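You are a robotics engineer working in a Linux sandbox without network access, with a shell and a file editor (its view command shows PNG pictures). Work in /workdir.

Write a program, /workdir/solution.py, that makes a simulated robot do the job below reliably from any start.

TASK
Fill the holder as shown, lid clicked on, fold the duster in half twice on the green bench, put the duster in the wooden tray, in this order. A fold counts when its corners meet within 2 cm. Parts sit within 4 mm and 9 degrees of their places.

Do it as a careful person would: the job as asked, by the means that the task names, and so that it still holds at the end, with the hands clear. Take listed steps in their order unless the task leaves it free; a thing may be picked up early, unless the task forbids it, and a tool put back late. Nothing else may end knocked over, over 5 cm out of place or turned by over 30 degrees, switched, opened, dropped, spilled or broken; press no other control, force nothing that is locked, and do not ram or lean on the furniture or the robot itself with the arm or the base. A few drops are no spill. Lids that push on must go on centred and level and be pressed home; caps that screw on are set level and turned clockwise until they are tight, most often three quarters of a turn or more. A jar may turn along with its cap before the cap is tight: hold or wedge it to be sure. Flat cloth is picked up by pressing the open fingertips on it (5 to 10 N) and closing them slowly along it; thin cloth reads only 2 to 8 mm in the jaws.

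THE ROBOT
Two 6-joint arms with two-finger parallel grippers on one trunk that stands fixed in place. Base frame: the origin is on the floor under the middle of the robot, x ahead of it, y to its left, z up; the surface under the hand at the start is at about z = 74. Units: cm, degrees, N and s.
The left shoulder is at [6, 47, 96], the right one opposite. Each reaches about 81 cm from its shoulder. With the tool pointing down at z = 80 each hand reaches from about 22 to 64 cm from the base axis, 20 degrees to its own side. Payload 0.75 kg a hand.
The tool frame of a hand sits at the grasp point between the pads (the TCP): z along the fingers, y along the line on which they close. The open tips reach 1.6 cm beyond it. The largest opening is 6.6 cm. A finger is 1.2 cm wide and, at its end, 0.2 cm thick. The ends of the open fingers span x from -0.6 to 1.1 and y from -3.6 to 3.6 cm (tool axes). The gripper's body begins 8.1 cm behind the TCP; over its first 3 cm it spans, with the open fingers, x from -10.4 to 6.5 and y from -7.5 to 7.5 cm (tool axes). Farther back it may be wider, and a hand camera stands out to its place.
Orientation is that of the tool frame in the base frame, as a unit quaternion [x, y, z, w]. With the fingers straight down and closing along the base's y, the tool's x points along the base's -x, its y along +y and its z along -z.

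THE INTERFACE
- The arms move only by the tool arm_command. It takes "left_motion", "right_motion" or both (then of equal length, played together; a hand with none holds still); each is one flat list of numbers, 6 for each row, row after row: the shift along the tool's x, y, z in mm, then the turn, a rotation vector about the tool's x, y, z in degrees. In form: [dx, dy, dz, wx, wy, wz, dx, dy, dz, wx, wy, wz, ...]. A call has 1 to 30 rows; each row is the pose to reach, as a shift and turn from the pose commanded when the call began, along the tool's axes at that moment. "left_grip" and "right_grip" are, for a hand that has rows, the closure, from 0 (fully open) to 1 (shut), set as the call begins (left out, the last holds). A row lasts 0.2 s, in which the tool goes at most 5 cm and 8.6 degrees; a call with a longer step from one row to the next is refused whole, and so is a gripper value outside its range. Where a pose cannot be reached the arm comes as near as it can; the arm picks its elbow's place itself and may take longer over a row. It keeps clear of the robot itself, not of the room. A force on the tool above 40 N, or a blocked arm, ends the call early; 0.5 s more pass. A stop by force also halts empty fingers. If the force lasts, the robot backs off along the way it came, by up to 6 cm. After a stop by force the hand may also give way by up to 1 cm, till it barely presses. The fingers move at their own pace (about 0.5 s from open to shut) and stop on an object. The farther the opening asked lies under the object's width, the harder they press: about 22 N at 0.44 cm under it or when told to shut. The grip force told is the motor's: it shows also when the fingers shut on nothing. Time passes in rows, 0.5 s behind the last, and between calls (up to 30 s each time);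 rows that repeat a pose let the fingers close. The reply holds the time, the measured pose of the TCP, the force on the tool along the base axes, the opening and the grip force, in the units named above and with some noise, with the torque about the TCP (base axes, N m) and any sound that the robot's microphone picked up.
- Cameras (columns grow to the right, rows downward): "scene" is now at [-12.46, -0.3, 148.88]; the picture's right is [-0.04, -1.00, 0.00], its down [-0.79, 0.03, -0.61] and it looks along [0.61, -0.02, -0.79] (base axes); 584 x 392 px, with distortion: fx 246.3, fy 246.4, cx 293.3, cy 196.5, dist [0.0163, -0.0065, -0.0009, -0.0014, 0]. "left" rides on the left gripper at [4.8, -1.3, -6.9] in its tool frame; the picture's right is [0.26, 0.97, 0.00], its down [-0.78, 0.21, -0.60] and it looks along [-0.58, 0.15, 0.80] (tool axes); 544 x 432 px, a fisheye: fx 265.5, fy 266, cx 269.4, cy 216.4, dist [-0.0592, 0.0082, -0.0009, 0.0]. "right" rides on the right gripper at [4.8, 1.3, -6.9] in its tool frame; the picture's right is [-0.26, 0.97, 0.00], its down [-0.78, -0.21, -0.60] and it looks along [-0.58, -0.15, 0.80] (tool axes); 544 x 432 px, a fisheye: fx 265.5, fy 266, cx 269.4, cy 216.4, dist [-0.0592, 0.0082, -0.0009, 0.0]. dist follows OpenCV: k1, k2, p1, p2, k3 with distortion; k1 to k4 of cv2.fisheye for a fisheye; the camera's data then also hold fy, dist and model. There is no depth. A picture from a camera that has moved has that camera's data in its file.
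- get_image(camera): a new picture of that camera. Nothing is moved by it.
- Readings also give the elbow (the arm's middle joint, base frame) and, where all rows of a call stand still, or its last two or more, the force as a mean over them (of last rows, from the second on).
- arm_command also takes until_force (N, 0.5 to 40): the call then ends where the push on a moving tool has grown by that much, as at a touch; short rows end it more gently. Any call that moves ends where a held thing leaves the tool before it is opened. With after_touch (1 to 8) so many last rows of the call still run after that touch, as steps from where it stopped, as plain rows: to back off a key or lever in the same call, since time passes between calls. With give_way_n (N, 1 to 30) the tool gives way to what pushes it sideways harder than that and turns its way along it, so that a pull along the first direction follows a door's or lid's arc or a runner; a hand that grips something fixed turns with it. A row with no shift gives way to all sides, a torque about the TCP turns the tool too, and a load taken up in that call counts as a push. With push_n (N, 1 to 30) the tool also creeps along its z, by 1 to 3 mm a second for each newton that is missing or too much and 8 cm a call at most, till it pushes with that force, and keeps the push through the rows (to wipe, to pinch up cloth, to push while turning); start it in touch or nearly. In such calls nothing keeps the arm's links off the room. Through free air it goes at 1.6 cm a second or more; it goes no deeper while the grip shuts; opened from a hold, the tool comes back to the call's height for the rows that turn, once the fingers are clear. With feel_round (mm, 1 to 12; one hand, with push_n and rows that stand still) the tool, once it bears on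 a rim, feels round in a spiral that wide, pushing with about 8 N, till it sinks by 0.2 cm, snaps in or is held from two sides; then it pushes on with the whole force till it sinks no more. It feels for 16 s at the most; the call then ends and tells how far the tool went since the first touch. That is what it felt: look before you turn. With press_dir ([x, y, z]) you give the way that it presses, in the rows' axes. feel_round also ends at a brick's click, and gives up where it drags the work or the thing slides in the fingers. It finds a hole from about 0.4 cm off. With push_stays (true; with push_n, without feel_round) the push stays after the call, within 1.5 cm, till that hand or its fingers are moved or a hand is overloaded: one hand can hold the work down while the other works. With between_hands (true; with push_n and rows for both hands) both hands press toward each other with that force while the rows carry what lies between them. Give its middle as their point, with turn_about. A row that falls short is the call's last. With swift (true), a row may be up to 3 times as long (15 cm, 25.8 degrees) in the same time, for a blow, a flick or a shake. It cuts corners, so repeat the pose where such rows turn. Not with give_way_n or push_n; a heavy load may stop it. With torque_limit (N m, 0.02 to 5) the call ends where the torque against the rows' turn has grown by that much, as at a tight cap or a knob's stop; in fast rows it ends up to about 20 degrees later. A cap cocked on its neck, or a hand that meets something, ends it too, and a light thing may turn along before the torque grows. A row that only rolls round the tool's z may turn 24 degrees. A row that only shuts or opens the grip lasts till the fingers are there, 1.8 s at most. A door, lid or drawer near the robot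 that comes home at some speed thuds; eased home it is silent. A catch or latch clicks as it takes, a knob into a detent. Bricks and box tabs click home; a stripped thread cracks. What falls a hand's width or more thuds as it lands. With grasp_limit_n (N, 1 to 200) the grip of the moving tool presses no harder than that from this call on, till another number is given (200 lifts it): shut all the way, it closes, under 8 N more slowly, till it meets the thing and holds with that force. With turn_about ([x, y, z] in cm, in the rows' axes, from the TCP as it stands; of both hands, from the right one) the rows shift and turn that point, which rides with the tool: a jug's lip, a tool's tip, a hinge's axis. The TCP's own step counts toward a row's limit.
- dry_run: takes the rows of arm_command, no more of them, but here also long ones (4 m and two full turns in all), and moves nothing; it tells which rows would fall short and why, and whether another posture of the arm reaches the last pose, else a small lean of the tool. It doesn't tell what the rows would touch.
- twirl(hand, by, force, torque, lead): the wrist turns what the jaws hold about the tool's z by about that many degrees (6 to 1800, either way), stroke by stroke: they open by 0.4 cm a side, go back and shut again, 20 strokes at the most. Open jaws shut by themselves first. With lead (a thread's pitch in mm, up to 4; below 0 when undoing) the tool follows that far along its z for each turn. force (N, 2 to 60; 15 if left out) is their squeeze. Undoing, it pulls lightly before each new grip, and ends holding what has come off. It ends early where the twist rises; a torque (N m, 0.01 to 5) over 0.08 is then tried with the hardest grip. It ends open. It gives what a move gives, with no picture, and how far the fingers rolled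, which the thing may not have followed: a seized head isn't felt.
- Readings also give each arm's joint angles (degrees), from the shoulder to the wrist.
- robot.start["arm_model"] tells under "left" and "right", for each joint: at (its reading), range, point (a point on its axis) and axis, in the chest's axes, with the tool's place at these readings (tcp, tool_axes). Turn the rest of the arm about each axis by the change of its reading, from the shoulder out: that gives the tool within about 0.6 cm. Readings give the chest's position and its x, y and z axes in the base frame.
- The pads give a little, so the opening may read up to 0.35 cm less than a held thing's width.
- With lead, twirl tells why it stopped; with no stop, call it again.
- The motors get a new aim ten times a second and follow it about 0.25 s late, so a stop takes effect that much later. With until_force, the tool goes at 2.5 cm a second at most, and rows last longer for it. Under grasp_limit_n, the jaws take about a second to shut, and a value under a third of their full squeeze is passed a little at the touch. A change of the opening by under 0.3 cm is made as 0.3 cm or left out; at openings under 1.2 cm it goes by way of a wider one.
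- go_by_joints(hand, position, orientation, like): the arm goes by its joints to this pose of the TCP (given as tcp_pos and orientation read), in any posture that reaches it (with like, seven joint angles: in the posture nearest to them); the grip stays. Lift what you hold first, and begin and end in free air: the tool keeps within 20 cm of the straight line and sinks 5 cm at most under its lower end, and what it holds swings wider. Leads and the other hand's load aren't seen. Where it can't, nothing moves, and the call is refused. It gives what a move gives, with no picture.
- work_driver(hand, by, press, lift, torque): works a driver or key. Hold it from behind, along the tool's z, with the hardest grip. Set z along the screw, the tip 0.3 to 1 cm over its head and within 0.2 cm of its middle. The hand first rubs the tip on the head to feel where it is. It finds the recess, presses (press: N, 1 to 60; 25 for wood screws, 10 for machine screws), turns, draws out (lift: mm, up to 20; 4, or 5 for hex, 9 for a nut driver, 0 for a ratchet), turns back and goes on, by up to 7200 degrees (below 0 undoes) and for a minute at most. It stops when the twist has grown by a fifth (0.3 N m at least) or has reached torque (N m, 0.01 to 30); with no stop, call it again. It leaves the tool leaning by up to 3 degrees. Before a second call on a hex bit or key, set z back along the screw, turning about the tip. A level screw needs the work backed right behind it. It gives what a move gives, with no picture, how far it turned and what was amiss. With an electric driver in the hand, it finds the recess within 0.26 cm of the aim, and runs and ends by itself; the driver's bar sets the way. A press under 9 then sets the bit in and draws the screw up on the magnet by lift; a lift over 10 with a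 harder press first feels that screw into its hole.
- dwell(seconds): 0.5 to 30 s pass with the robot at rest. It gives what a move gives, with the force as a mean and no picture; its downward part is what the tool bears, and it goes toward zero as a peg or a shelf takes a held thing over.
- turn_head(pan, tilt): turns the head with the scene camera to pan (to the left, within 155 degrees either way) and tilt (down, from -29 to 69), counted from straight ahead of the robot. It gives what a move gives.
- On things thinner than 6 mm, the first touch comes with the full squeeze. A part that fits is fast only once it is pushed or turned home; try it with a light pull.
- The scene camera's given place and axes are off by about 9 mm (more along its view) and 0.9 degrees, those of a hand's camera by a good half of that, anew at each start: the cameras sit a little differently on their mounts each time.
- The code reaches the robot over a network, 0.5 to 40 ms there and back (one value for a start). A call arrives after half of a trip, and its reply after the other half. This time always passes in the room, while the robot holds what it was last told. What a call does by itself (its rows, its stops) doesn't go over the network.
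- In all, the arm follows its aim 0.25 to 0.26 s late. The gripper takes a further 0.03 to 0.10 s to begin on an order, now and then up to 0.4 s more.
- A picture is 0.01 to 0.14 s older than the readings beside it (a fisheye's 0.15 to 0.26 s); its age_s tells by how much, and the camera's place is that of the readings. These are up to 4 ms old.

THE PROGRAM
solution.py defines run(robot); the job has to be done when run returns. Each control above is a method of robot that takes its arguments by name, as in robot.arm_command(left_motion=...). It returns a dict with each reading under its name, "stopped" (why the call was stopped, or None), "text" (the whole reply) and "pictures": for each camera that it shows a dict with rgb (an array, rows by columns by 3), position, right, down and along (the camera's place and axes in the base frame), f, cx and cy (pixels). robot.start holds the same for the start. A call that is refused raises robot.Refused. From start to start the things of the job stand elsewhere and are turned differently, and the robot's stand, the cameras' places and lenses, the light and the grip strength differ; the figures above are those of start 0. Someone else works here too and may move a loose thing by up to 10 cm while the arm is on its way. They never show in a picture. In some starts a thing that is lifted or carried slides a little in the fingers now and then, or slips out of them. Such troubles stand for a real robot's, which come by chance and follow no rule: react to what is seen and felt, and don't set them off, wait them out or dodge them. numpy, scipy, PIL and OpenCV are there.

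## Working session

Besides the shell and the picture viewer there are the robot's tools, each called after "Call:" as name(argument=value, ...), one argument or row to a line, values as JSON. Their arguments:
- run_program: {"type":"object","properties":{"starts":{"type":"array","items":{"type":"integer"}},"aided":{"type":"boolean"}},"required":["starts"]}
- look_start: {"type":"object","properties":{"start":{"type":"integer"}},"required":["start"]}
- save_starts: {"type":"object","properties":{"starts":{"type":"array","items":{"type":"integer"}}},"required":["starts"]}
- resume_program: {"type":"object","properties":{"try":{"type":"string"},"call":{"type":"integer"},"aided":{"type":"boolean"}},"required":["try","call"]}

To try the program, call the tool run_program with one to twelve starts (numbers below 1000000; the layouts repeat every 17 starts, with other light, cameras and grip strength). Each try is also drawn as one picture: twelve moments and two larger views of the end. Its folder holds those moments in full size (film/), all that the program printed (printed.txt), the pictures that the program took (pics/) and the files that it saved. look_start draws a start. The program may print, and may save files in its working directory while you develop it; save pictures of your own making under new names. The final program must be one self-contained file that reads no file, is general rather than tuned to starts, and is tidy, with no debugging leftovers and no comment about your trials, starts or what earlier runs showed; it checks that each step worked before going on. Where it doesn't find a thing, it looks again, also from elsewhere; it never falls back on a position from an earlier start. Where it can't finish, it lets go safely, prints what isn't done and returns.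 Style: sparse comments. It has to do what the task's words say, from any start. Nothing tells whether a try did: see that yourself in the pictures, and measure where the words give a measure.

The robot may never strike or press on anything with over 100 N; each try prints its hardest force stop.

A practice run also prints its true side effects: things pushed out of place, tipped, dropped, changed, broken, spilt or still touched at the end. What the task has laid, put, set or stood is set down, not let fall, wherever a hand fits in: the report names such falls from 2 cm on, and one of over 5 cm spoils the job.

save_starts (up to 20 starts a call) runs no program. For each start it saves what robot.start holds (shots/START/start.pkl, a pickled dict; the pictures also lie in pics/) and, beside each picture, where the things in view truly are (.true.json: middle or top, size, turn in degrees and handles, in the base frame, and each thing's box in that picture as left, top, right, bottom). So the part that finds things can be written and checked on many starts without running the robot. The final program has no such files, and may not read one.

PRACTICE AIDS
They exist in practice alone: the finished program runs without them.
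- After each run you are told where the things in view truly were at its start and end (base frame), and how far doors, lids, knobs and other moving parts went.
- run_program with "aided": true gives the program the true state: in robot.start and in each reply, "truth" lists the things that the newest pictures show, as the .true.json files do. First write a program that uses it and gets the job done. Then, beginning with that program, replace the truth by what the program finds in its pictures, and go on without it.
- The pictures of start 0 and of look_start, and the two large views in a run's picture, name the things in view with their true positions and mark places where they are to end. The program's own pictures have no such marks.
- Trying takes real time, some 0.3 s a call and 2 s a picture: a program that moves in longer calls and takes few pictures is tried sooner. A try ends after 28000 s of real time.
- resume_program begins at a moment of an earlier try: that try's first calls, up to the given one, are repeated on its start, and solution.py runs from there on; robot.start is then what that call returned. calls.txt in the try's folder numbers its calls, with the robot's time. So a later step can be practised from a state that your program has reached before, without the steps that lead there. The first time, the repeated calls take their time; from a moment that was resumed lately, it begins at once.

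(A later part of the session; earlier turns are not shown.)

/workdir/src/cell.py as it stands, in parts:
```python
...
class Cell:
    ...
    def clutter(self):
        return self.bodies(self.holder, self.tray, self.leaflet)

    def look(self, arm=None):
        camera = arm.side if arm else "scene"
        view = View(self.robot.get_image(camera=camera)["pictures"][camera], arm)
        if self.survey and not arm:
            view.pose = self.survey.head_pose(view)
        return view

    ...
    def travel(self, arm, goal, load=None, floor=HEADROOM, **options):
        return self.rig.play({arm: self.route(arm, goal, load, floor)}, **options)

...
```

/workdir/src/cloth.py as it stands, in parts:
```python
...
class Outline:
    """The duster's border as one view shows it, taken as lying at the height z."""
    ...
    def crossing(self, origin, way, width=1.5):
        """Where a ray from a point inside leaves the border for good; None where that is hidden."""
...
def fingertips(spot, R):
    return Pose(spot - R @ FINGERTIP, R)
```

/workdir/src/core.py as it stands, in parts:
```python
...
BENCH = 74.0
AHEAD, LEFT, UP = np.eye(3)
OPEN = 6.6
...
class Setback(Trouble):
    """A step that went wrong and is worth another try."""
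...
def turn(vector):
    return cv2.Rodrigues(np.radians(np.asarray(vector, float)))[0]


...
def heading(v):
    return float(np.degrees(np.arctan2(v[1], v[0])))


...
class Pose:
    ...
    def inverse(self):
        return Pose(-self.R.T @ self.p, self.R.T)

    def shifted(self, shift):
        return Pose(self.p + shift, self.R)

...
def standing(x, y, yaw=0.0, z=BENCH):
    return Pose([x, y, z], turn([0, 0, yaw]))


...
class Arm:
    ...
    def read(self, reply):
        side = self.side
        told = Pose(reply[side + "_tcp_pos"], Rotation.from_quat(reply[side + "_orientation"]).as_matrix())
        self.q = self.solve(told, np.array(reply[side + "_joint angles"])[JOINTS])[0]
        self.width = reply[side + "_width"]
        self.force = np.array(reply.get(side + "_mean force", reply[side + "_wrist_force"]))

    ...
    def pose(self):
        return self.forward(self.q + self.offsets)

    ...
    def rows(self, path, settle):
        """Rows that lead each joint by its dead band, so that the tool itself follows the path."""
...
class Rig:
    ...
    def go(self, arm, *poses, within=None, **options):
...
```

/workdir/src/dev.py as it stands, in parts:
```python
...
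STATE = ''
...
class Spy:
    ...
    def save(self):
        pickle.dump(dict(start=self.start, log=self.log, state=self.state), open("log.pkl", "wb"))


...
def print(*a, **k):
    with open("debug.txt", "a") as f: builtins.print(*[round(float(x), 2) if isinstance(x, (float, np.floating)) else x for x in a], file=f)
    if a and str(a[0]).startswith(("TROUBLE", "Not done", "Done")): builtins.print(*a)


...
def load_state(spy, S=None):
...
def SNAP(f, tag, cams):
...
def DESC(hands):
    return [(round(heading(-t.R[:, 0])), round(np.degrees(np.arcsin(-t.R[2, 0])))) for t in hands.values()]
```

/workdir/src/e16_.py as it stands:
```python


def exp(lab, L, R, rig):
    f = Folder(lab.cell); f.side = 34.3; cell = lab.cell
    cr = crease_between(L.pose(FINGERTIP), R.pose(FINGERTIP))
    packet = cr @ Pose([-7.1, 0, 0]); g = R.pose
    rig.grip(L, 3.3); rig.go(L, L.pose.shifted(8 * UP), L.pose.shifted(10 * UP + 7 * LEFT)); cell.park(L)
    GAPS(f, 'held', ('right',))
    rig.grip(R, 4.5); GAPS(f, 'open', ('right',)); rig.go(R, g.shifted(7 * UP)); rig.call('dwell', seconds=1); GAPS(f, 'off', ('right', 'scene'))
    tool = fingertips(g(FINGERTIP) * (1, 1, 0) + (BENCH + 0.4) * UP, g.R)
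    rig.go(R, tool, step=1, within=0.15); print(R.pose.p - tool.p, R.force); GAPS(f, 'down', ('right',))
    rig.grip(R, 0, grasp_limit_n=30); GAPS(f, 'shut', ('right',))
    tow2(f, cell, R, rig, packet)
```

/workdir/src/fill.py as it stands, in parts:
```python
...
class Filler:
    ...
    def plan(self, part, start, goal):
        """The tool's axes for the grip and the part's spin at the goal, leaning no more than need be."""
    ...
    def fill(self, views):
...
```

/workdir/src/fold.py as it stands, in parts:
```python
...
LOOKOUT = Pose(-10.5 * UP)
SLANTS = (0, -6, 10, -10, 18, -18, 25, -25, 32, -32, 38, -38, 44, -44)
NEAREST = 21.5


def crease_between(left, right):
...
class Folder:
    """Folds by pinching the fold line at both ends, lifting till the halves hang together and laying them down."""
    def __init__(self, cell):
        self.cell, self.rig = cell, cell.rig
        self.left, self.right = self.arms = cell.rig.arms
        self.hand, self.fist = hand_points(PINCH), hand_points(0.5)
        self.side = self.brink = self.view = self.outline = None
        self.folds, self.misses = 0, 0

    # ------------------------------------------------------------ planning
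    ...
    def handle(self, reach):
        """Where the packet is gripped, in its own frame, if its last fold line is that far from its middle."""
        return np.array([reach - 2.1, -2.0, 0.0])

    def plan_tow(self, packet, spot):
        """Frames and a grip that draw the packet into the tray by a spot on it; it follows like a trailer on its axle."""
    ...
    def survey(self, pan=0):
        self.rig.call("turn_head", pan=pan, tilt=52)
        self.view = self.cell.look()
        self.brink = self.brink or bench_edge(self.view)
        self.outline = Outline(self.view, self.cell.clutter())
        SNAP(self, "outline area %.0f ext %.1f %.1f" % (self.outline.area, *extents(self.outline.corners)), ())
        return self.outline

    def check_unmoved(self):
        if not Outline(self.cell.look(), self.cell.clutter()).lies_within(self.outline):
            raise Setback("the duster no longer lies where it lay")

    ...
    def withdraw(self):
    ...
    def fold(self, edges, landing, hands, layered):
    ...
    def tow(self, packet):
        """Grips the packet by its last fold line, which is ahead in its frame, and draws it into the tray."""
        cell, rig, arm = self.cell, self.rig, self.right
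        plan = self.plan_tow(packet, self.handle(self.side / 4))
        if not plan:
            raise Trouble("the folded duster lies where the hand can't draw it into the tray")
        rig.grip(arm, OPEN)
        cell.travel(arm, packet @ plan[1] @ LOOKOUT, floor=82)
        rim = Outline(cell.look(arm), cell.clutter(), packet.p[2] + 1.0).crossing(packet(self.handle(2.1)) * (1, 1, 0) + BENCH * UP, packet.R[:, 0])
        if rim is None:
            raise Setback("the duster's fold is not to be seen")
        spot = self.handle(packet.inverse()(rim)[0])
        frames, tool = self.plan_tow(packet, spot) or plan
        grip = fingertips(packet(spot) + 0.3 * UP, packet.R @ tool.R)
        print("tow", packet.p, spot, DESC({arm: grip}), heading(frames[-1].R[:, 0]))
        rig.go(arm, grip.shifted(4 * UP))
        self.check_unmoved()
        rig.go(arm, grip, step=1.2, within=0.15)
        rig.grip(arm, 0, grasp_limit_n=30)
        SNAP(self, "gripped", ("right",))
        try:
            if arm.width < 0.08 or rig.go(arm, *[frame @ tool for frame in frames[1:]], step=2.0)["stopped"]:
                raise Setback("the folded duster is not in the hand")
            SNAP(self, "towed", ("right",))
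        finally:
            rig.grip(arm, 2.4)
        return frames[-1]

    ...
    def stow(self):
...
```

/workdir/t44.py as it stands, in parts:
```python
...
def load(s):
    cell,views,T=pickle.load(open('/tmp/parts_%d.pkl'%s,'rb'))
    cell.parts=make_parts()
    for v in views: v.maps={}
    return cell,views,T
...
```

```bash
cd /workdir && cat src/tow_t.py | head -70; grep -l -i "tow\|stow" src/e*.py src/v*.py src/t_*.py; ls states; cat mx.sh; cat last.sh; cat show.py
```

```text
def GAPS(f, tag, cams=('scene',)):
    spy = f.cell.robot
    for c in cams: spy.get_image(camera=c)
    d = spy.truth['duster']; C = np.array(d['own_corners']); h = heading(C.mean(0) - d['centre']) - 135
    loc = (C - C[0]) @ turn([0, 0, h]); D = np.linalg.norm(C[:, None] - C, axis=2)
    print(spy.n, tag, 'h %.0f' % h, 'along', loc[[3, 2, 1], 0], 'left', loc[[3, 2, 1], 1], 'max %.1f' % D.max(), 'top', d['top_z'], 'w', f.right.width)


def tow_test(f, cell, R, rig, h0, high=7):
    g = R.pose; tip = g(FINGERTIP)
    hand = turn([0, 0, -h0]) @ g.R
    T = cell.tray.pose; yaw = heading(T.R[:, 0]); yaw += 90 * round((-90 - yaw) / 90); land = standing(*T.p[:2], yaw)
    def at(p, h, z): return fingertips(np.array([p[0], p[1], BENCH + z]), turn([0, 0, h]) @ hand)
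    LEN = 14.0
    axle = tip - LEN * turn([0, 0, h0]) @ AHEAD
    state = dict(axle=axle * (1, 1, 0), p=tip * (1, 1, 0), z=1.0)
    def tow(tag, goal, z):
        goal = goal * (1, 1, 0); n = int(np.ceil(np.linalg.norm(goal - state['p']) / 0.5)); poses = []
        for i in range(n):
            p = state['p'] + (goal - state['p']) * (i + 1) / n
            state['axle'] = p - LEN * unit(p - state['axle'])
            if i % 3 == (n - 1) % 3: poses.append(at(p, heading(p - state['axle']), state['z'] + (z - state['z']) * (i + 1) / n))
        state.update(p=goal, z=z)
        r = rig.go(R, *poses, step=3); GAPS(f, tag + ' %.0f' % heading(goal - state['axle']), ('scene',))
    rig.go(R, at(tip, h0, 1.0)); GAPS(f, 'start')
    tow('a', tip + (0, -6, 0), 1.2)
    tow('b', land((-19, 0, 0)), 1.5)
    tow('c', land((-12, 0, 0)), high)
    tow('d', land((-4, 0, 0)), high)
    tow('e', land((3, 0, 0)), 5)
    tow('f', land((7.3, 0, 0)), 1.5)
    rig.grip(R, 3.3); rig.go(R, R.pose.shifted(10 * UP)); GAPS(f, 'clear', ('right',)); print(cell.robot.truth['duster']['centre'], cell.tray.pose.p)


def tow2(f, cell, R, rig, packet, high=7.0, handle=8.0):
    tip = R.pose(FINGERTIP) * (1, 1, 0) + BENCH * UP
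    d = np.linalg.norm(tip - packet.p); way = unit(tip - packet.p); back = 47 / d
    start = standing(*(packet.p - back * way)[:2], heading(way))
    hand = start.inverse() @ fingertips(tip, R.pose.R)
    rel = packet.inverse() @ start
    T = cell.tray.pose
    goal = min((T @ Pose([0, 0, 0], turn([0, 0, k])) @ rel for k in range(0, 360, 90)), key=lambda g: abs(wrap(heading(g.R[:, 0]) - heading(g.p - start.p))))
    P = np.array([start.p, start.p + handle * start.R[:, 0], goal.p - handle * goal.R[:, 0], goal.p])
    t = np.linspace(0, 1, 61)[:, None]
    pts = (1 - t) ** 3 * P[0] + 3 * t * (1 - t) ** 2 * P[1] + 3 * t * t * (1 - t) * P[2] + t ** 3 * P[3]
    tan = (1 - t) ** 2 * (P[1] - P[0]) + 2 * t * (1 - t) * (P[2] - P[1]) + t * t * (P[3] - P[2])
    poses = [standing(*p[:2], heading(v)) @ hand for p, v in zip(pts, tan)]
    tips = np.array([p(FINGERTIP) for p in poses])
    outside = cell.tray.depth_outside(T.inverse()(tips + UP) * (1, 1, 0) + 1.5 * UP)
    togo = np.linalg.norm(pts - pts[-1], axis=1)
    z = np.minimum(np.interp(np.minimum.accumulate(outside), [1, 8], [high, 1.2]), np.interp(togo, [0, 7], [1.5, high]))
    poses = [p.shifted(h * UP) for p, h in zip(poses, z)]
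    print('goal', heading(goal.R[:, 0]), 'z', z[::6])
    rig.go(R, poses[0]); GAPS(f, 'start')
    for i in range(0, 60, 10):
        rig.go(R, *poses[i + 2:i + 11:2]); GAPS(f, 'tow %s %.0f' % (tips[i + 10][:2], heading(tan[i + 10]) - heading(rel.R[:, 0])), ('scene', 'right') if i in (20, 40) else ('scene',))
    rig.grip(R, 3.3); rig.go(R, R.pose.shifted(10 * UP)); GAPS(f, 'clear', ('right',)); print(cell.robot.truth['duster']['centre'], cell.tray.pose.p)
    cell.park(R); rig.call('turn_head', pan=-15, tilt=50); cell.look()


src/e12.py
src/e13.py
src/e14.py
src/e14_.py
src/e15.py
src/e15_.py
src/e16.py
src/e16_.py
src/e17.py
src/e27.py
src/t_all.py
src/t_c.py
src/t_cloth1.py
src/t_fold.py
13.pkl
14.pkl
22.pkl
3.pkl
4.pkl
6.pkl
c11.pkl
c14.pkl
d12.pkl
d35.pkl
d36.pkl
d37.pkl
d38.pkl
d42.pkl
h12.pkl
h14.pkl
h4.pkl
h7.pkl
h8.pkl
h9.pkl
k12.pkl
k14.pkl
k2.pkl
k3.pkl
k4.pkl
k7.pkl
k8.pkl
k9.pkl
s12.pkl
s14_f1.pkl
s14_f2.pkl
s35.pkl
s36.pkl
s37.pkl
s38.pkl
s42.pkl
cd /workdir/src; cat core.py vision.py survey.py cell.py fill.py cloth.py fold.py main.py dev.py t_c.py g.py $1.py | sed "s/^STATE = ''/STATE = '$2'/" > ../solution.py; cd ..; python -c "import solution"
cd /workdir; d=$(ls -d runs/* | tail -1); cut -c1-${W:-200} $d/debug.txt; [ -n "$1" ] && python show.py $d "$@"; true
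import sys,pickle,cv2,numpy as np
# show.py rundir cols scale n1 n2 ...  (call numbers of get_image; ranges a-b; optional camera filter cam=left)
d=sys.argv[1];cols=int(sys.argv[2]);sc=float(sys.argv[3]);L=pickle.load(open(d+'/log.pkl','rb'))['log']
ns=[];cam=None
for a in sys.argv[4:]:
    if a.startswith('cam='): cam=a[4:].split(',')
    elif '-' in a: x,y=a.split('-');ns+=range(int(x),min(int(y),len(L))+1)
    else: ns.append(int(a))
o=[]
for n in ns:
    for c,p in L[n-1][2].get('pictures',{}).items():
        if cam and c not in cam: continue
        im=p['rgb'][:,:,::-1]
        if c=='scene': im=cv2.resize(im[80:296,130:402],None,fx=2,fy=2,interpolation=2)
        im=cv2.resize(im,None,fx=sc,fy=sc,interpolation=3 if sc<1 else 2);cv2.putText(im,f'{n} {c}',(3,14),0,.5,(255,255,0),1);o.append(im)
while len(o)%cols:o.append(o[0]*0)
cv2.imwrite('pics/a.png',np.vstack([np.hstack(o[i:i+cols]) for i in range(0,len(o),cols)]))
```

```bash
cd /workdir && for f in e24 e25 e26 e27 e28 e29 e30; do echo "--- $f"; cat src/$f.py; done | cut -c1-200 | head -130; ls runs/068_start9/pics | grep png | tail -22 | tr '\n' ' '
```

```text
--- e24

def exp(lab, L, R, rig):
    f = Folder(lab.cell); f.side = 34.3
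    y = hold2(lab, f); y.drag(4); y.to((45, 0.7))
    rig.grip((L, R), 3.3); y.log('open'); f.withdraw(); y.log('end')
--- e25

DEPTH, WIDE, YAW = 2.4, 6.6, 0

def squeeze(lab, f):
    cell, rig, arm = lab.cell, lab.rig, lab.R
    corners = f.survey()
    way = unit((-1, 1, 0)); yaw = heading(way) - 180 + YAW
    R = downward(yaw, 0)
    rig.grip(arm, WIDE)
    cell.travel(arm, fingertips(corners[0] - DEPTH * way, R) @ LOOKOUT, floor=82)
    o = Outline(cell.look(arm), cell.clutter())
    c = o.corner(corners[0], way)
    ends = f.sides(o, c - DEPTH * way, np.cross(UP, way))
    print('corner', corners[0], c, ends, np.linalg.norm(ends[1] - ends[0]))
    tool = fingertips(ends.mean(0), R)
    rig.go(arm, tool.shifted(3 * UP))
    f.bear(arm, tool)
    G(f, 'borne', ('right',))
    rig.grip(arm, 0, grasp_limit_n=30)
    G(f, 'shut', ('right',))
    return tool, way

def exp(lab, L, R, rig):
    f = Folder(lab.cell); f.side = 34.3
    tool, way = squeeze(lab, f)
    rig.go(R, tool.shifted(2 * UP), step=1)
    G(f, 'up2', ('right',))
    rig.go(R, tool.shifted(10 * UP - 2 * way), step=1.5)
    G(f, 'up10', ('right', 'scene'))
    rig.go(R, tool.shifted(26 * UP - 8 * way), step=1.5)
    G(f, 'up26', ('right', 'scene'))
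--- e26

def lay(lab, f, yaw, far=10.0, back=10.0, high=24.0):
    cell, rig, arm = lab.cell, lab.rig, lab.R
    c = cell.tray.pose.p + Tray.floor * UP
    d = min((heading(cell.tray.pose.R[:, 0]) + 45 + 90 * k for k in range(4)), key=lambda a: abs(wrap(a - yaw - 180)))
    way = turn([0, 0, d]) @ AHEAD
    R = downward(d - 180, 0)
    at = lambda s, z: fingertips(c + s * way + z * UP, R)
    rig.go(arm, at(-back + 4, high + 3), step=2.5)
    G(f, 'over', ('right', 'scene'))
    rig.go(arm, at(-back, high), step=1.5)
    for t in (0.3, 0.6, 0.8, 1.0):
        rig.go(arm, at(-back + (far + back) * t, 0.6 + (high - 0.6) * (1 - t ** 1.3)), step=1.5)
        G(f, 'lay %.1f' % t, ('scene',))
    rig.grip(arm, 5.0)
    G(f, 'open', ('right',))
    rig.go(arm, arm.pose.shifted(12 * UP))
    G(f, 'clear', ('right', 'scene'))
    print(lab.spy.truth['duster']['lies_open'])

def exp(lab, L, R, rig):
    f = Folder(lab.cell); f.side = 34.3
    rig.call("turn_head", pan=-25, tilt=48)
    lay(lab, f, -45)
--- e27

def exp(lab, L, R, rig):
    f = Folder(lab.cell); f.side = 34.3
    tow(lab, f, 'mid', np.array([-2.1, -2.0, 0]), 6.6, 0.3)
--- e28

def exp(lab, L, R, rig):
    second(lab, 0.9, 0)
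--- e29


def exp(lab, L, R, rig):
    t = Tilt(lab); H(t.f, 'hanging')
    t.to((24, 19, 0, 45), tag='R45')
    t.to((24, 19, 30, 45), tag='L30 R45')
    t.to((21.5, 19), tag='hanging')
    t.edge(41, 0, 35); t.lift(41)
    t.edge(41, 25, 35); t.lift(41)
    t.ramp(41, 0, 35); t.lift(41)
    t.ramp(41, 25, 35)
    rig.grip(t.arms, 3.3); H(t.f, 'open')
    rig.together({a: [a.pose @ Pose(-5 * UP)] for a in t.arms}); t.f.withdraw(); H(t.f, 'released')
--- e30


def exp(lab, L, R, rig):
    f, tools, way = from_pinch(lab)
    up = lambda h: rig.together({a: [t.shifted(h * UP)] for a, t in tools.items()})
    up(7); H(f, 'up7', ('left',)); up(3.5); H(f, 'down3.5', ('left', 'right'))
    rig.grip(L, 3.0); H(f, 'open', ('left',))
    new = fingertips(tools[L](FINGERTIP) + 2.0 * way, downward(heading(way), 25))
    rig.go(L, tools[L].shifted(6.5 * UP)); rig.grip(L, 4.5)
    rig.go(L, new.shifted(6.5 * UP)); H(f, 'over', ('left',))
    rig.go(L, new.shifted(2.5 * UP), step=1.0); H(f, 'down', ('left',))
    rig.grip(L, 0, grasp_limit_n=30); H(f, 'pinched', ('left', 'right'))
    tools[L] = new
    finish(f, tools)
045_left.png 047_left.png 052_scene.png 059_left.png 060_right.png 062_scene.png 069_scene.png 074_scene.png 084_scene.png 091_left.png 092_right.png 095_scene.png 102_left.png 103_right.png 105_left.png 108_scene.png 118_scene.png 122_right.png 124_scene.png 128_right.png 132_right.png 140_scene.png 
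```

```bash
cd /workdir && cat src/e17.py; grep -n "def tow" -A28 src/g.py src/t_c.py src/e16_.py src/e15_.py | cut -c1-210 | head -70; python show.py runs/068_start9 3 0.8 82-112 cam=left,right
```

```text
def exp(lab, L, R, rig):
    f = Folder(lab.cell); f.side = 34.3
    f.fold_second(); dump_state(lab.cell, 'f2.pkl')
    f.stow()
src/g.py:79:def tow(lab, f, mode, offset, wide=PINCH, lift=0.4):
src/g.py-80-    cell, rig, arm = f.cell, f.rig, f.right
src/g.py-81-    f.horn = -1
src/g.py-82-    corners = f.survey()
src/g.py-83-    packet = standing(corners[:2, 0].mean() + 8.6, corners[:, 1].mean())
src/g.py-84-    way = np.array([1., -1, 0]); corner = corners[2]
src/g.py-85-    rig.grip(arm, wide)
src/g.py-86-    cell.travel(arm, fingertips(corner + (-2, 2, 0), downward(90)) @ LOOKOUT, floor=82)
src/g.py-87-    view = cell.look(arm)
src/g.py-88-    o = Outline(view, cell.clutter(), BENCH + 1.0)
src/g.py-89-    seen = o.corner(corner, way)
src/g.py-90-    if mode == 'mid':
src/g.py-91-        spot = o.crossing(packet.p + offset[1] * LEFT, AHEAD) + offset[0] * AHEAD
src/g.py-92-    else:
src/g.py-93-        spot = seen + offset
src/g.py-94-    yaw = 45 if mode == 'diag' else 90
src/g.py-95-    tool = fingertips(spot + lift * UP, downward(yaw))
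src/g.py-96-    print('packet', packet.p, 'seen', seen, 'spot', spot)
src/g.py-97-    P(f, 'before', ())
src/g.py-98-    rig.go(arm, tool.shifted(5 * UP), tool, step=1.2, within=0.15)
src/g.py-99-    P(f, 'down', ('right',))
src/g.py-100-    rig.grip(arm, 0, grasp_limit_n=30)
src/g.py-101-    P(f, 'shut', ('right',))
src/g.py-102-    local = packet.inverse()(spot)
src/g.py-103-    frames, _ = f.plan_tow(packet, local)
src/g.py-104-    held = packet.inverse() @ tool.shifted(-lift * UP)
src/g.py-105-    for a, b in ((1, 8), (8, 14), (14, 20), (20, 26)):
src/g.py-106-        rig.go(arm, *[frame @ held for frame in frames[a:b]], step=2.0)
src/g.py-107-        P(f, 'tow %s' % (arm.pose.p - BENCH * UP).round(0), ('right',))
--
src/e15_.py:3:def tow2(f, cell, R, rig, packet, high=7.0, handle=8.0):
src/e15_.py-4-    tip = R.pose(FINGERTIP) * (1, 1, 0) + BENCH * UP
src/e15_.py-5-    d = np.linalg.norm(tip - packet.p); way = unit(tip - packet.p); back = 47 / d
src/e15_.py-6-    start = standing(*(packet.p - back * way)[:2], heading(way))
src/e15_.py-7-    hand = start.inverse() @ fingertips(tip, R.pose.R)
src/e15_.py-8-    rel = packet.inverse() @ start
src/e15_.py-9-    T = cell.tray.pose
src/e15_.py-10-    goal = min((T @ Pose([0, 0, 0], turn([0, 0, k])) @ rel for k in range(0, 360, 90)), key=lambda g: abs(wrap(heading(g.R[:, 0]) - heading(g.p - start.p))))
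src/e15_.py-11-    P = np.array([start.p, start.p + handle * start.R[:, 0], goal.p - handle * goal.R[:, 0], goal.p])
src/e15_.py-12-    t = np.linspace(0, 1, 61)[:, None]
src/e15_.py-13-    pts = (1 - t) ** 3 * P[0] + 3 * t * (1 - t) ** 2 * P[1] + 3 * t * t * (1 - t) * P[2] + t ** 3 * P[3]
src/e15_.py-14-    tan = (1 - t) ** 2 * (P[1] - P[0]) + 2 * t * (1 - t) * (P[2] - P[1]) + t * t * (P[3] - P[2])
src/e15_.py-15-    poses = [standing(*p[:2], heading(v)) @ hand for p, v in zip(pts, tan)]
src/e15_.py-16-    tips = np.array([p(FINGERTIP) for p in poses])
src/e15_.py-17-    outside = cell.tray.depth_outside(T.inverse()(tips + UP) * (1, 1, 0) + 1.5 * UP)
src/e15_.py-18-    togo = np.linalg.norm(pts - pts[-1], axis=1)
src/e15_.py-19-    z = np.minimum(np.interp(np.minimum.accumulate(outside), [1, 8], [high, 1.2]), np.interp(togo, [0, 7], [1.5, high]))
src/e15_.py-20-    poses = [p.shifted(h * UP) for p, h in zip(poses, z)]
src/e15_.py-21-    print('goal', heading(goal.R[:, 0]), 'z', z[::6])
src/e15_.py-22-    rig.go(R, poses[0]); GAPS(f, 'start')
src/e15_.py-23-    for i in range(0, 60, 10):
src/e15_.py-24-        rig.go(R, *poses[i + 2:i + 11:2]); GAPS(f, 'tow %s %.0f' % (tips[i + 10][:2], heading(tan[i + 10]) - heading(rel.R[:, 0])), ('scene', 'right') if i in (20, 40) else ('scene',))
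src/e15_.py-25-    rig.grip(R, 3.3); rig.go(R, R.pose.shifted(10 * UP)); GAPS(f, 'clear', ('right',)); print(cell.robot.truth['duster']['centre'], cell.tray.pose.p)
src/e15_.py-26-    cell.park(R); rig.call('turn_head', pan=-15, tilt=50); cell.look()
src/e15_.py-27-
src/e15_.py-28-
src/e15_.py-29-def exp(lab, L, R, rig):
src/e15_.py-30-    f = Folder(lab.cell); f.side = 34.3; cell = lab.cell
src/e15_.py-31-    cr = crease_between(L.pose(FINGERTIP), R.pose(FINGERTIP))
```

View /workdir/pics/a.png

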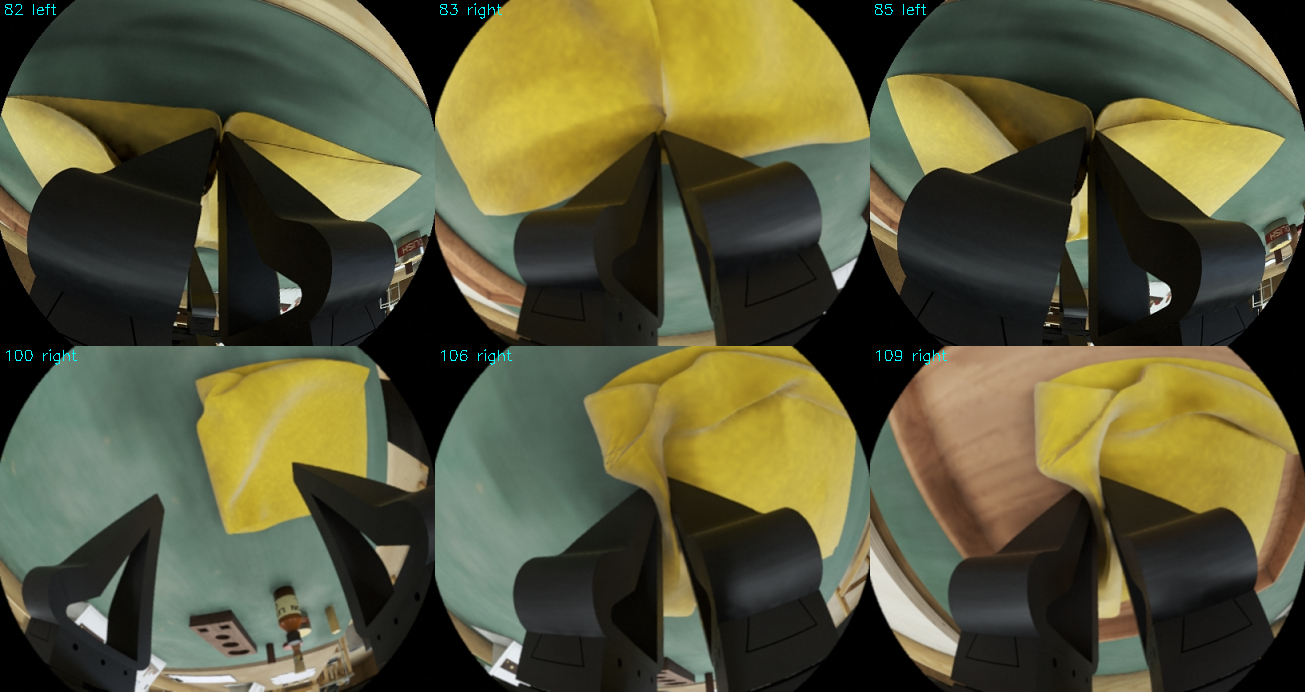

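```bash
cd /workdir && cat > t50.py <<'E'
import sys,pickle,cv2,numpy as np,re
run=sys.argv[1]; rows=[]
for s in sys.argv[2:]:
    d=f'runs/{run}_start{s}'; L=pickle.load(open(d+'/log.pkl','rb'))['log']
    txt=open(d+'/debug.txt').read()
    ns=[int(m) for m in re.findall(r'^(\d+) pinched',txt,re.M)][-1]
    h=[int(m) for m in re.findall(r'^(\d+) hanging',txt,re.M)][-1]
    o=[]
    lefts=[n for n in range(ns-2,h+1) if 'left' in L[n-1][2].get('pictures',{})]
    for n in lefts[:2]:
        im=L[n-1][2]['pictures']['left']['rgb'][60:290,:,::-1].copy(); cv2.putText(im,f'{s}: {n}',(3,14),0,.5,(255,255,0),1); o.append(im)
    im=L[h-1][2]['pictures']['scene']['rgb'][:,:,::-1]
    o.append(cv2.resize(im[170:285,235:350],None,fx=2,fy=2,interpolation=2))
    rows.append(np.hstack(o))
cv2.imwrite('pics/a.png',np.vstack(rows))
E
python t50.py 068 4 8 9 14 2 3
```

```text
(no output)
```

View /workdir/pics/a.png

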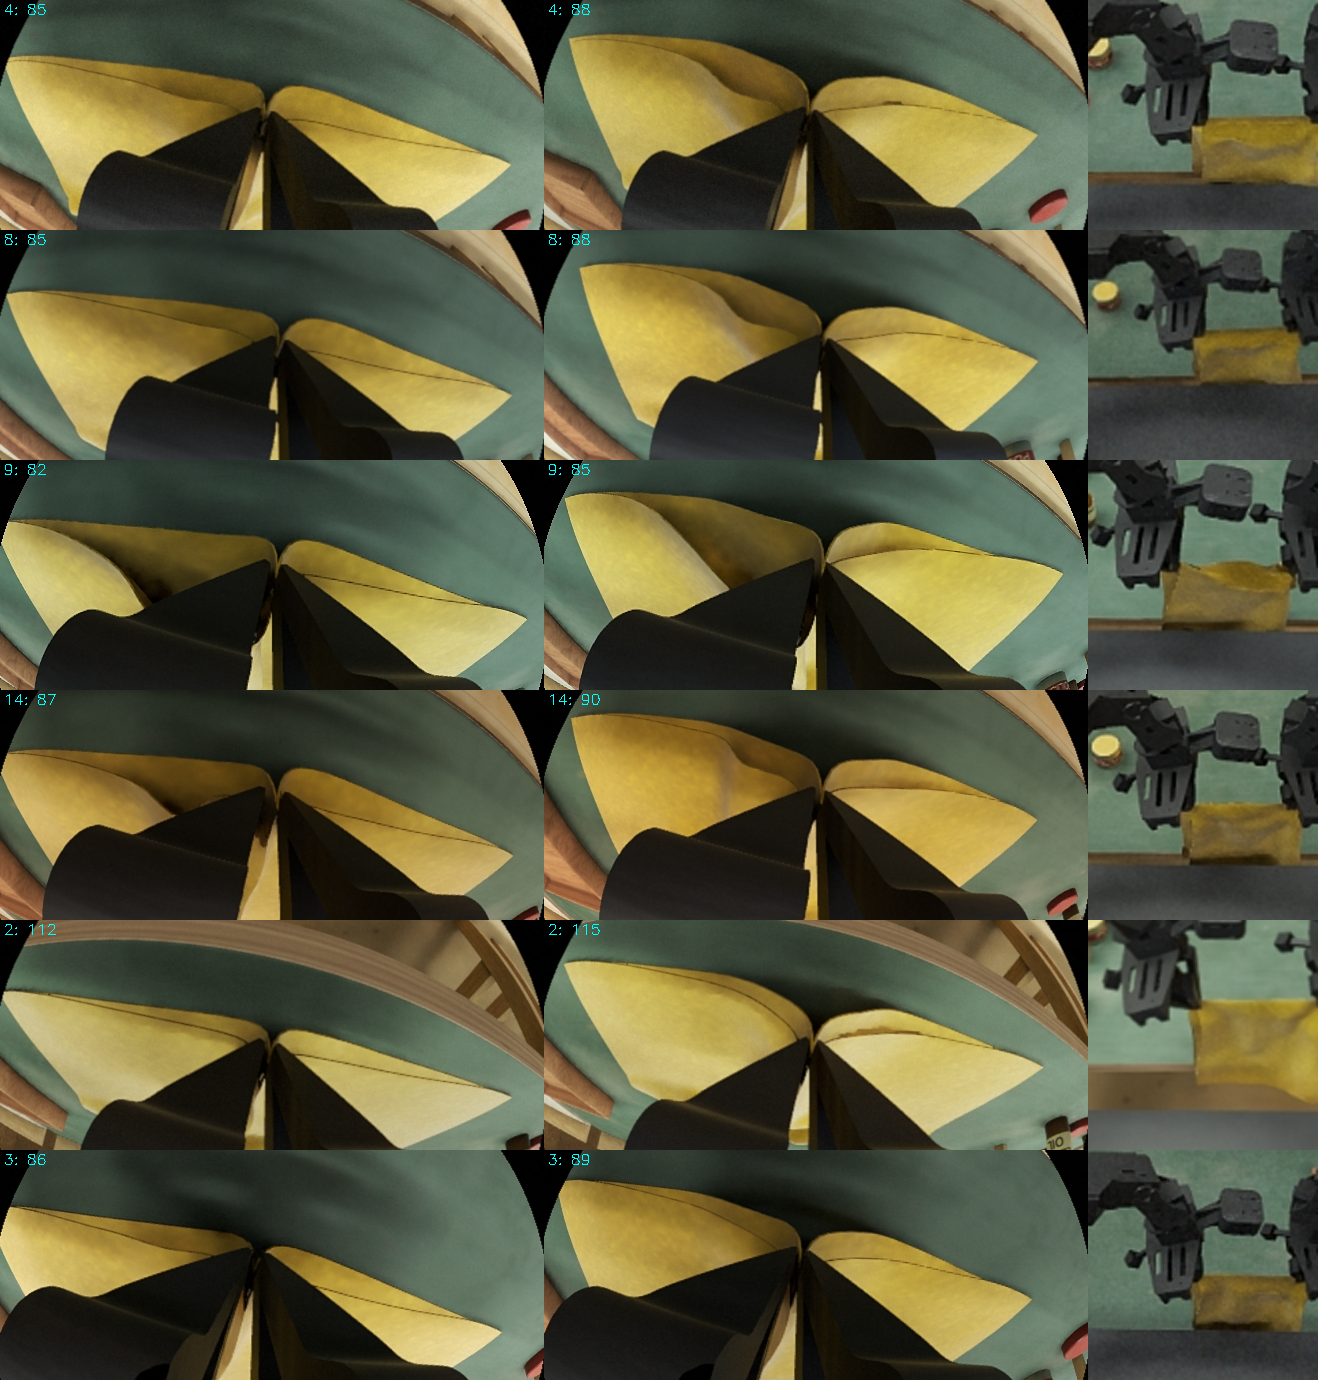

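```bash
cd /workdir && mkdir -p states_old && mv states/*.pkl states_old/ && for s in 4 8 9 14 2 3; do cp runs/068_start$s/f2.pkl states/p$s.pkl; cp runs/068_start$s/filled.pkl states/f$s.pkl; done
cat > src/x.py <<'E'


def run(robot):
    spy = Spy(robot); t0 = time.time()
    try:
        cell = load_state(spy)
        f = Folder(cell); f.side = 34.3
        exp(f)
    except Trouble as e:
        print("TROUBLE", e)
    finally:
        spy.save()
E
cat > mx.sh <<'E'
cd /workdir/src; cat core.py vision.py survey.py cell.py fill.py cloth.py fold.py main.py dev.py x.py $1.py | sed "s/^STATE = ''/STATE = '$2'/" > ../solution.py; cd ..; python -c "import solution"
E
python - <<'E'
s=open('/workdir/src/fold.py').read()
old=s[s.index("        rig.grip(arm, OPEN)\n        cell.travel(arm, packet @ plan[1]"):s.index("        SNAP(self, \"gripped\"")]
new='''        rig.grip(arm, SCOOP)
        cell.travel(arm, packet @ plan[1] @ LOOKOUT, floor=82)
        way = packet.R[:, 0]
        rim = Outline(cell.look(arm), cell.clutter(), packet.p[2] + 1.0).crossing(packet(self.handle(DEPTH)) * (1, 1, 0) + BENCH * UP, way)
        if rim is None:
            raise Setback("the duster's fold is not to be seen")
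        spot = self.handle(packet.inverse()(rim)[0])
        frames, tool = self.plan_tow(packet, spot) or plan
        shut = fingertips(packet(spot) + HIGH * UP, packet.R @ tool.R)
        grip = shut.shifted(SCOOP / 2 * way)
        print("tow", packet.p, spot, DESC({arm: grip}), heading(frames[-1].R[:, 0]))
        rig.go(arm, grip.shifted(4 * UP))
        self.check_unmoved()
        rig.go(arm, grip, step=1.2, within=0.15)
        SNAP(self, "down %s %s" % (arm.force, arm.pose.p - grip.p), ("right",))
        # The finger on the packet stands still, so that it drags no layer along.
        for width in np.arange(SCOOP - 0.6, 1.2, -0.6):
            rig.go(arm, shut.shifted(width / 2 * way), right_grip=1 - width / OPEN)
        SNAP(self, "scooped %s %s" % (arm.force, arm.pose.p - shut.p), ("right",))
        rig.grip(arm, 0, grasp_limit_n=30)
'''
s=s.replace(old,new).replace("return np.array([reach - 2.1, -2.0, 0.0])","return np.array([reach - DEPTH, ASIDE, 0.0])").replace("NEAREST = 21.5\n","NEAREST = 21.5\nSCOOP, DEPTH, ASIDE, HIGH = 4.4, 2.8, -1.0, 0.3\n").replace("        self.folds, self.misses = 0, 0\n","        self.misses = 0\n")
open('/workdir/src/fold.py','w').write(s)
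E
cat > src/x1.py <<'E'

def exp(f):
    f.survey(); f.stow()
E
sh mx.sh x1
```

```text
(no output)
```

Call:
resume_program(
  try="068_start14",
  call=102,
  aided=true,
)

```text
start 14: the program ran to its end; ended at 386 s after 114 calls; force stops 0; side effects: none; picture: runs/069_start14/film.png
truly, at the start (base frame, cm): polish tin middle [42.9, 17.9, 76.1], turned -173.0 degrees; lemon oil bottle middle [39.8, 43.7, 78.7], turned 147.0 degrees; round wax brush middle [44.9, 34.7, 79.6], turned -68.0 degrees; pale filler stick middle [45.1, 24.0, 77.1], turned -115.0 degrees; dark filler stick middle [28.2, 32.2, 77.1], turned -125.0 degrees; red lid middle [37.4, 34.0, 74.6], turned -174.0 degrees; duster middle [47.0, -3.1, 74.0], its own corners [[29.7, 14.9, 74.1], [29.4, -19.5, 74.1], [63.5, -20.3, 74.1], [63.8, 14.0, 74.1]], 100% lying open; green bench top [65.0, -3.0, 74.0], turned -90.0 degrees; wooden tray top [44.2, -36.3, 74.5], turned -78.0 degrees
truly, at the end (base frame, cm): polish tin middle [42.9, 17.9, 76.1], turned -173.0 degrees; lemon oil bottle middle [39.8, 43.7, 78.7], turned 147.0 degrees; round wax brush middle [44.9, 34.7, 79.6], turned -68.0 degrees; pale filler stick middle [45.1, 24.0, 77.1], turned -115.0 degrees; dark filler stick middle [28.2, 32.2, 77.1], turned -125.0 degrees; red lid middle [37.4, 34.0, 74.6], turned -174.0 degrees; duster middle [34.7, -4.5, 74.5], its own corners [[26.8, 4.4, 74.1], [27.0, 3.3, 74.4], [26.4, 3.2, 74.3], [26.5, 3.1, 74.2]], 28% lying open; green bench top [65.0, -3.0, 74.0], turned -90.0 degrees; wooden tray top [44.2, -36.3, 74.5], turned -78.0 degrees; wooden tray middle [44.2, -36.3, 75.5], turned -78.0 degrees
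TROUBLE the duster does not lie inside the tray
```

```bash
cd /workdir && sh last.sh 3 0.7 1-40 cam=right
```

```text
2 outline area 322 ext 17.5 16.7 c3 28.5 2.7 x 0.3 0 -0.3 y 1.1 0.1 0.1 ALL 1.2
inside 42.45 (12.5, 12.5)
tow [37.   -5.69 74.  ] [ 5.42 -1.    0.  ] [(86, 0)] -79.06
10 down [-0.2 -0.8  1.6] [ 0.09 -0.05 -0.03] c3 28.4 2.6 x 0.3 0.1 -0.2 y 1.2 0.2 0.1 ALL 1.2
16 scooped [-1.7 -2.3  0.7] [ 0.68 -0.15  0.  ] c3 28.4 2.6 x 0.3 0.2 -0.2 y 1.2 0.2 0.1 ALL 1.2
18 gripped c3 28.4 2.6 x 0.3 0.2 -0.2 y 1.2 0.2 0.1 ALL 1.2 w 3.33 0.0
  SETBACK the folded duster is not in the hand
25 outline area 305 ext 16.9 16.6 c3 28.0 2.7 x 0.3 0.3 -0.2 y 1.2 0.2 0.1 ALL 1.2
inside 42.59 (12.5, 12.5)
tow [36.19 -5.75 74.  ] [ 5.87 -1.    0.  ] [(86, 0)] -79.06
32 down [-0.5  0.8  0.2] [ 0.02 -0.    0.03] c3 28.0 2.7 x 0.3 0.3 -0.2 y 1.2 0.2 0.1 ALL 1.2
38 scooped [2.6 2.2 2.2] [ 0.77 -0.1  -0.04] c3 28.1 2.7 x 0.3 0.3 -0.2 y 1.2 0.1 0 ALL 1.3
40 gripped c3 28.1 2.7 x 0.3 0.3 -0.2 y 1.2 0.1 0 ALL 1.3 w 3.33 0.0
  SETBACK the folded duster is not in the hand
47 outline area 301 ext 17.0 16.4 c3 27.4 2.8 x 0.3 0.3 -0.1 y 1.2 0.2 0.1 ALL 1.2
inside 42.73 (12.5, 12.5)
tow [35.5  -5.56 74.  ] [ 5.9 -1.   0. ] [(86, 0)] -79.06
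55 down [-1.2 -2.   1.2] [-0.08 -0.06  0.  ] c3 27.4 2.8 x 0.3 0.3 -0.2 y 1.2 0.2 0.1 ALL 1.2
61 scooped [2.2 1.5 1. ] [ 0.73  0.04 -0.01] c3 27.5 2.8 x 0.2 0.4 -0.1 y 1.2 0.1 0.1 ALL 1.2
63 gripped c3 27.5 2.8 x 0.2 0.4 -0.1 y 1.2 0.1 0.1 ALL 1.2 w 3.33 0.0
  SETBACK the folded duster is not in the hand
70 outline area 298 ext 16.3 17.0 c3 26.9 2.8 x 0.3 0.5 -0.1 y 1.3 0.2 0.1 ALL 1.3
inside 42.63 (12.5, 12.5)
tow [35.   -5.62 74.  ] [ 5.71 -1.    0.  ] [(90, 0)] -79.06
77 down [-1.  -0.5  0. ] [ 0.01  0.08 -0.01] c3 26.9 2.8 x 0.3 0.5 -0.1 y 1.3 0.2 0.1 ALL 1.3
83 scooped [1.9 2.2 2.1] [ 0.79  0.03 -0.03] c3 27.0 2.9 x 0.3 0.4 -0.1 y 1.2 0.1 0 ALL 1.3
85 gripped c3 27.0 2.9 x 0.3 0.4 -0.1 y 1.2 0.1 0 ALL 1.3 w 3.33 0.0
  SETBACK the folded duster is not in the hand
92 outline area 299 ext 16.7 16.7 c3 26.6 3.0 x 0.3 0.5 -0.1 y 1.2 0.2 0.1 ALL 1.2
inside 43.12 (12.5, 12.5)
tow [34.56 -5.56 74.  ] [ 5.73 -1.    0.  ] [(86, 0)] -79.06
99 down [-1.6 -1.   0.1] [ 0.03 -0.09  0.01] c3 26.6 3.0 x 0.3 0.4 -0.1 y 1.2 0.2 0.1 ALL 1.2
105 scooped [1.1 1.2 1.1] [ 0.73 -0.02 -0.02] c3 26.6 3.0 x 0.3 0.4 -0.1 y 1.3 0.2 0.1 ALL 1.3
107 gripped c3 26.6 3.0 x 0.3 0.4 -0.1 y 1.3 0.2 0.1 ALL 1.3 w 3.33 0.0
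  SETBACK the folded duster is not in the hand
114 outline area 297 ext 16.7 16.6 c3 26.5 3.1 x 0.3 0.5 -0.1 y 1.3 0.2 0.1 ALL 1.3
TROUBLE the duster does not lie inside the tray
```

View /workdir/pics/a.png

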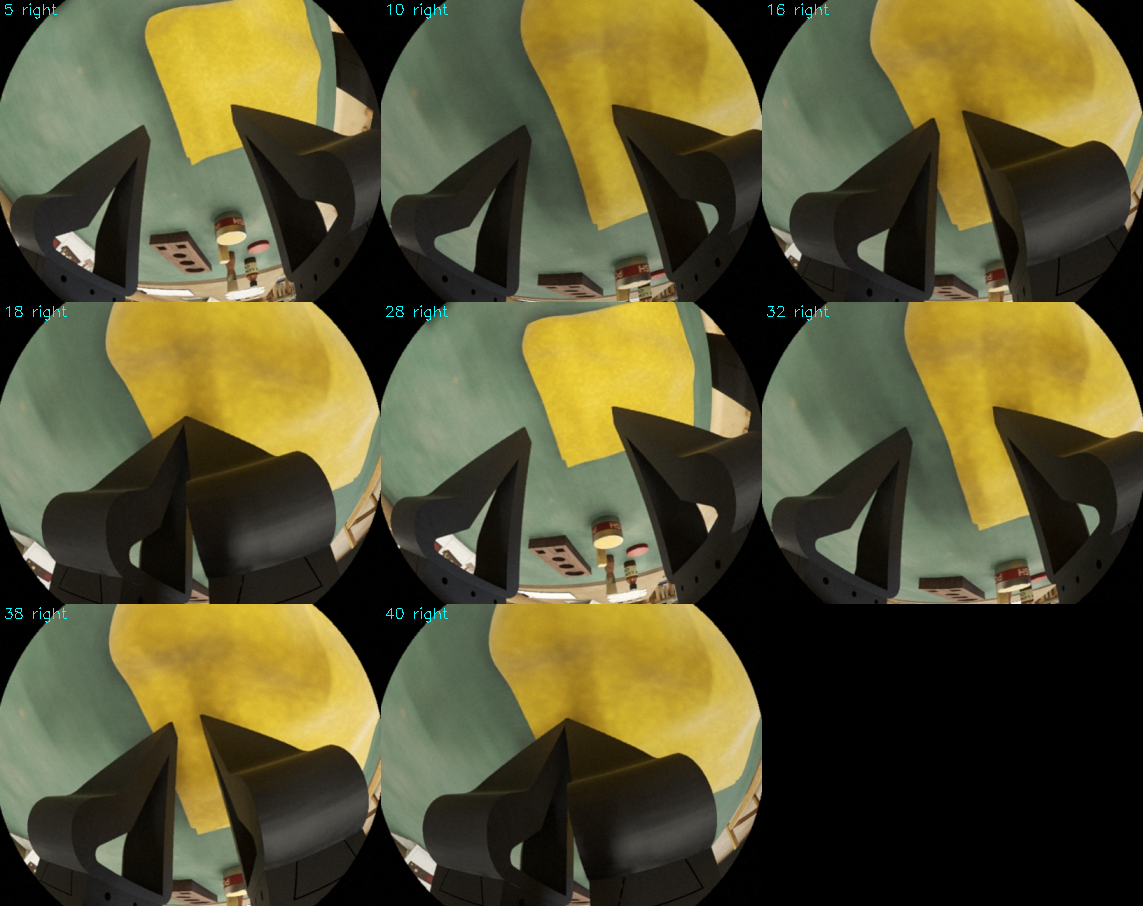

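```bash
cd /workdir && python - <<'E'
s=open('/workdir/src/fold.py').read()
old=s[s.index("        shut = fingertips(packet(spot) + HIGH"):s.index("        SNAP(self, \"scooped")]
new='''        R = turn(ROLL * packet.R[:, 1]) @ packet.R @ tool.R
        grips = {width: fingertips(packet(spot) + width / 2 * (way + np.sin(np.radians(ROLL)) * UP) + HIGH * UP, R) for width in np.arange(SCOOP, 0.5, -0.6)}
        print("tow", packet.p, spot, DESC({arm: grips[SCOOP]}), heading(frames[-1].R[:, 0]))
        rig.go(arm, grips[SCOOP].shifted(4 * UP))
        self.check_unmoved()
        rig.go(arm, grips[SCOOP].shifted(0.8 * UP), step=1.2, within=0.15)
        # The finger on the packet stands still, so that it drags no layer along; the other one scoops up the fold.
        for width, grip in grips.items():
            rig.go(arm, grip, right_grip=1 - max(width, 1.25) / OPEN, pressing=True)
            print(width, arm.force, arm.pose.p - grip.p, np.degrees(np.arcsin(arm.pose.R[2, 1])))
            if 1.8 < width < 2.4: SNAP(self, "mid", ("right",))
'''
s=s.replace(old,new).replace('        SNAP(self, "scooped %s %s" % (arm.force, arm.pose.p - shut.p), ("right",))\n','').replace("SCOOP, DEPTH, ASIDE, HIGH = 4.4, 2.8, -1.0, 0.3","SCOOP, DEPTH, ASIDE, HIGH, ROLL = 4.4, 2.8, -1.0, -0.15, 7")
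open('/workdir/src/fold.py','w').write(s)
E
cat > src/x1.py <<'E'

def exp(f):
    c = f.survey().corners
    f.tow(standing(*c.mean(0)[:2], 0)); f.withdraw(); f.survey(-25); f.cell.look(f.right)
E
sh mx.sh x1
```

```text
(no output)
```

Call:
resume_program(
  try="068_start14",
  call=102,
  aided=true,
)

```text
start 14: the program ran to its end; ended at 276 s after 33 calls; force stops 0; side effects: none; picture: runs/070_start14/film.png
truly, at the start (base frame, cm): polish tin middle [42.9, 17.9, 76.1], turned -173.0 degrees; lemon oil bottle middle [39.8, 43.7, 78.7], turned 147.0 degrees; round wax brush middle [44.9, 34.7, 79.6], turned -68.0 degrees; pale filler stick middle [45.1, 24.0, 77.1], turned -115.0 degrees; dark filler stick middle [28.2, 32.2, 77.1], turned -125.0 degrees; red lid middle [37.4, 34.0, 74.6], turned -174.0 degrees; duster middle [47.0, -3.1, 74.0], its own corners [[29.7, 14.9, 74.1], [29.4, -19.5, 74.1], [63.5, -20.3, 74.1], [63.8, 14.0, 74.1]], 100% lying open; green bench top [65.0, -3.0, 74.0], turned -90.0 degrees; wooden tray top [44.2, -36.3, 74.5], turned -78.0 degrees
truly, at the end (base frame, cm): polish tin middle [42.9, 17.9, 76.1], turned -173.0 degrees; lemon oil bottle middle [39.8, 43.7, 78.7], turned 147.0 degrees; round wax brush middle [44.9, 34.7, 79.6], turned -68.0 degrees; pale filler stick middle [45.1, 24.0, 77.1], turned -115.0 degrees; dark filler stick middle [28.2, 32.2, 77.1], turned -125.0 degrees; red lid middle [37.4, 34.0, 74.6], turned -174.0 degrees; duster middle [43.6, -31.8, 75.7], its own corners [[50.5, -22.9, 76.1], [48.5, -24.6, 75.4], [49.0, -23.3, 77.3], [49.7, -23.1, 76.8]], 24% lying open; green bench top [65.0, -3.0, 74.0], turned -90.0 degrees; wooden tray top [44.2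, -36.3, 74.5], turned -78.0 degrees; wooden tray middle [44.2, -36.3, 75.5], turned -78.0 degrees
```

```bash
cd /workdir && sh last.sh 4 0.6 6-24 cam=right
```

```text
2 outline area 321 ext 17.5 16.7 c3 28.5 2.7 x 0.3 0 -0.3 y 1.1 0.1 0.1 ALL 1.2
tow [36.88 -5.94 74.  ] [ 5.45 -1.    0.  ] [(90, 0)] -79.06
4.4 [-3.2 -2.2  1. ] [0.02 0.03 0.47] 6.89
3.8 [4.3 2.4 2.1] [ 0.12 -0.04  0.22] 6.82
3.2 [-2.3 -2.5  1.2] [ 0.13 -0.17  0.44] 7.06
2.6 [ 2.5  1.5 -0.3] [ 0.16 -0.01  0.22] 6.81
2.0 [3.3 3.3 1.8] [ 0.19 -0.02  0.2 ] 6.82
18 mid c3 28.2 2.6 x 0.4 0.2 -0.2 y 1.2 0.1 0.1 ALL 1.3
1.4 [ 2.5  2.8 -0.7] [0.25 0.07 0.37] 6.73
0.8 [ 3.5  2.6 -0.6] [0.15 0.14 0.37] 6.55
22 gripped c3 27.3 2.1 x 0.4 1.2 -0.2 y 1.4 -0.8 -0.5 ALL 2.4 w 3.33 0.61
25 towed c3 49.6 -23.1 x 0 1.4 0.1 y 0.8 -1.5 -0.6 z -0.7 -1.3 0.5 ALL 2.8
32 outline area 235 ext 15.6 14.0 c3 49.7 -23.1 x -0.1 1.3 0.1 y 0.8 -1.4 -0.7 z -0.7 -1.4 0.5 ALL 2.7
```

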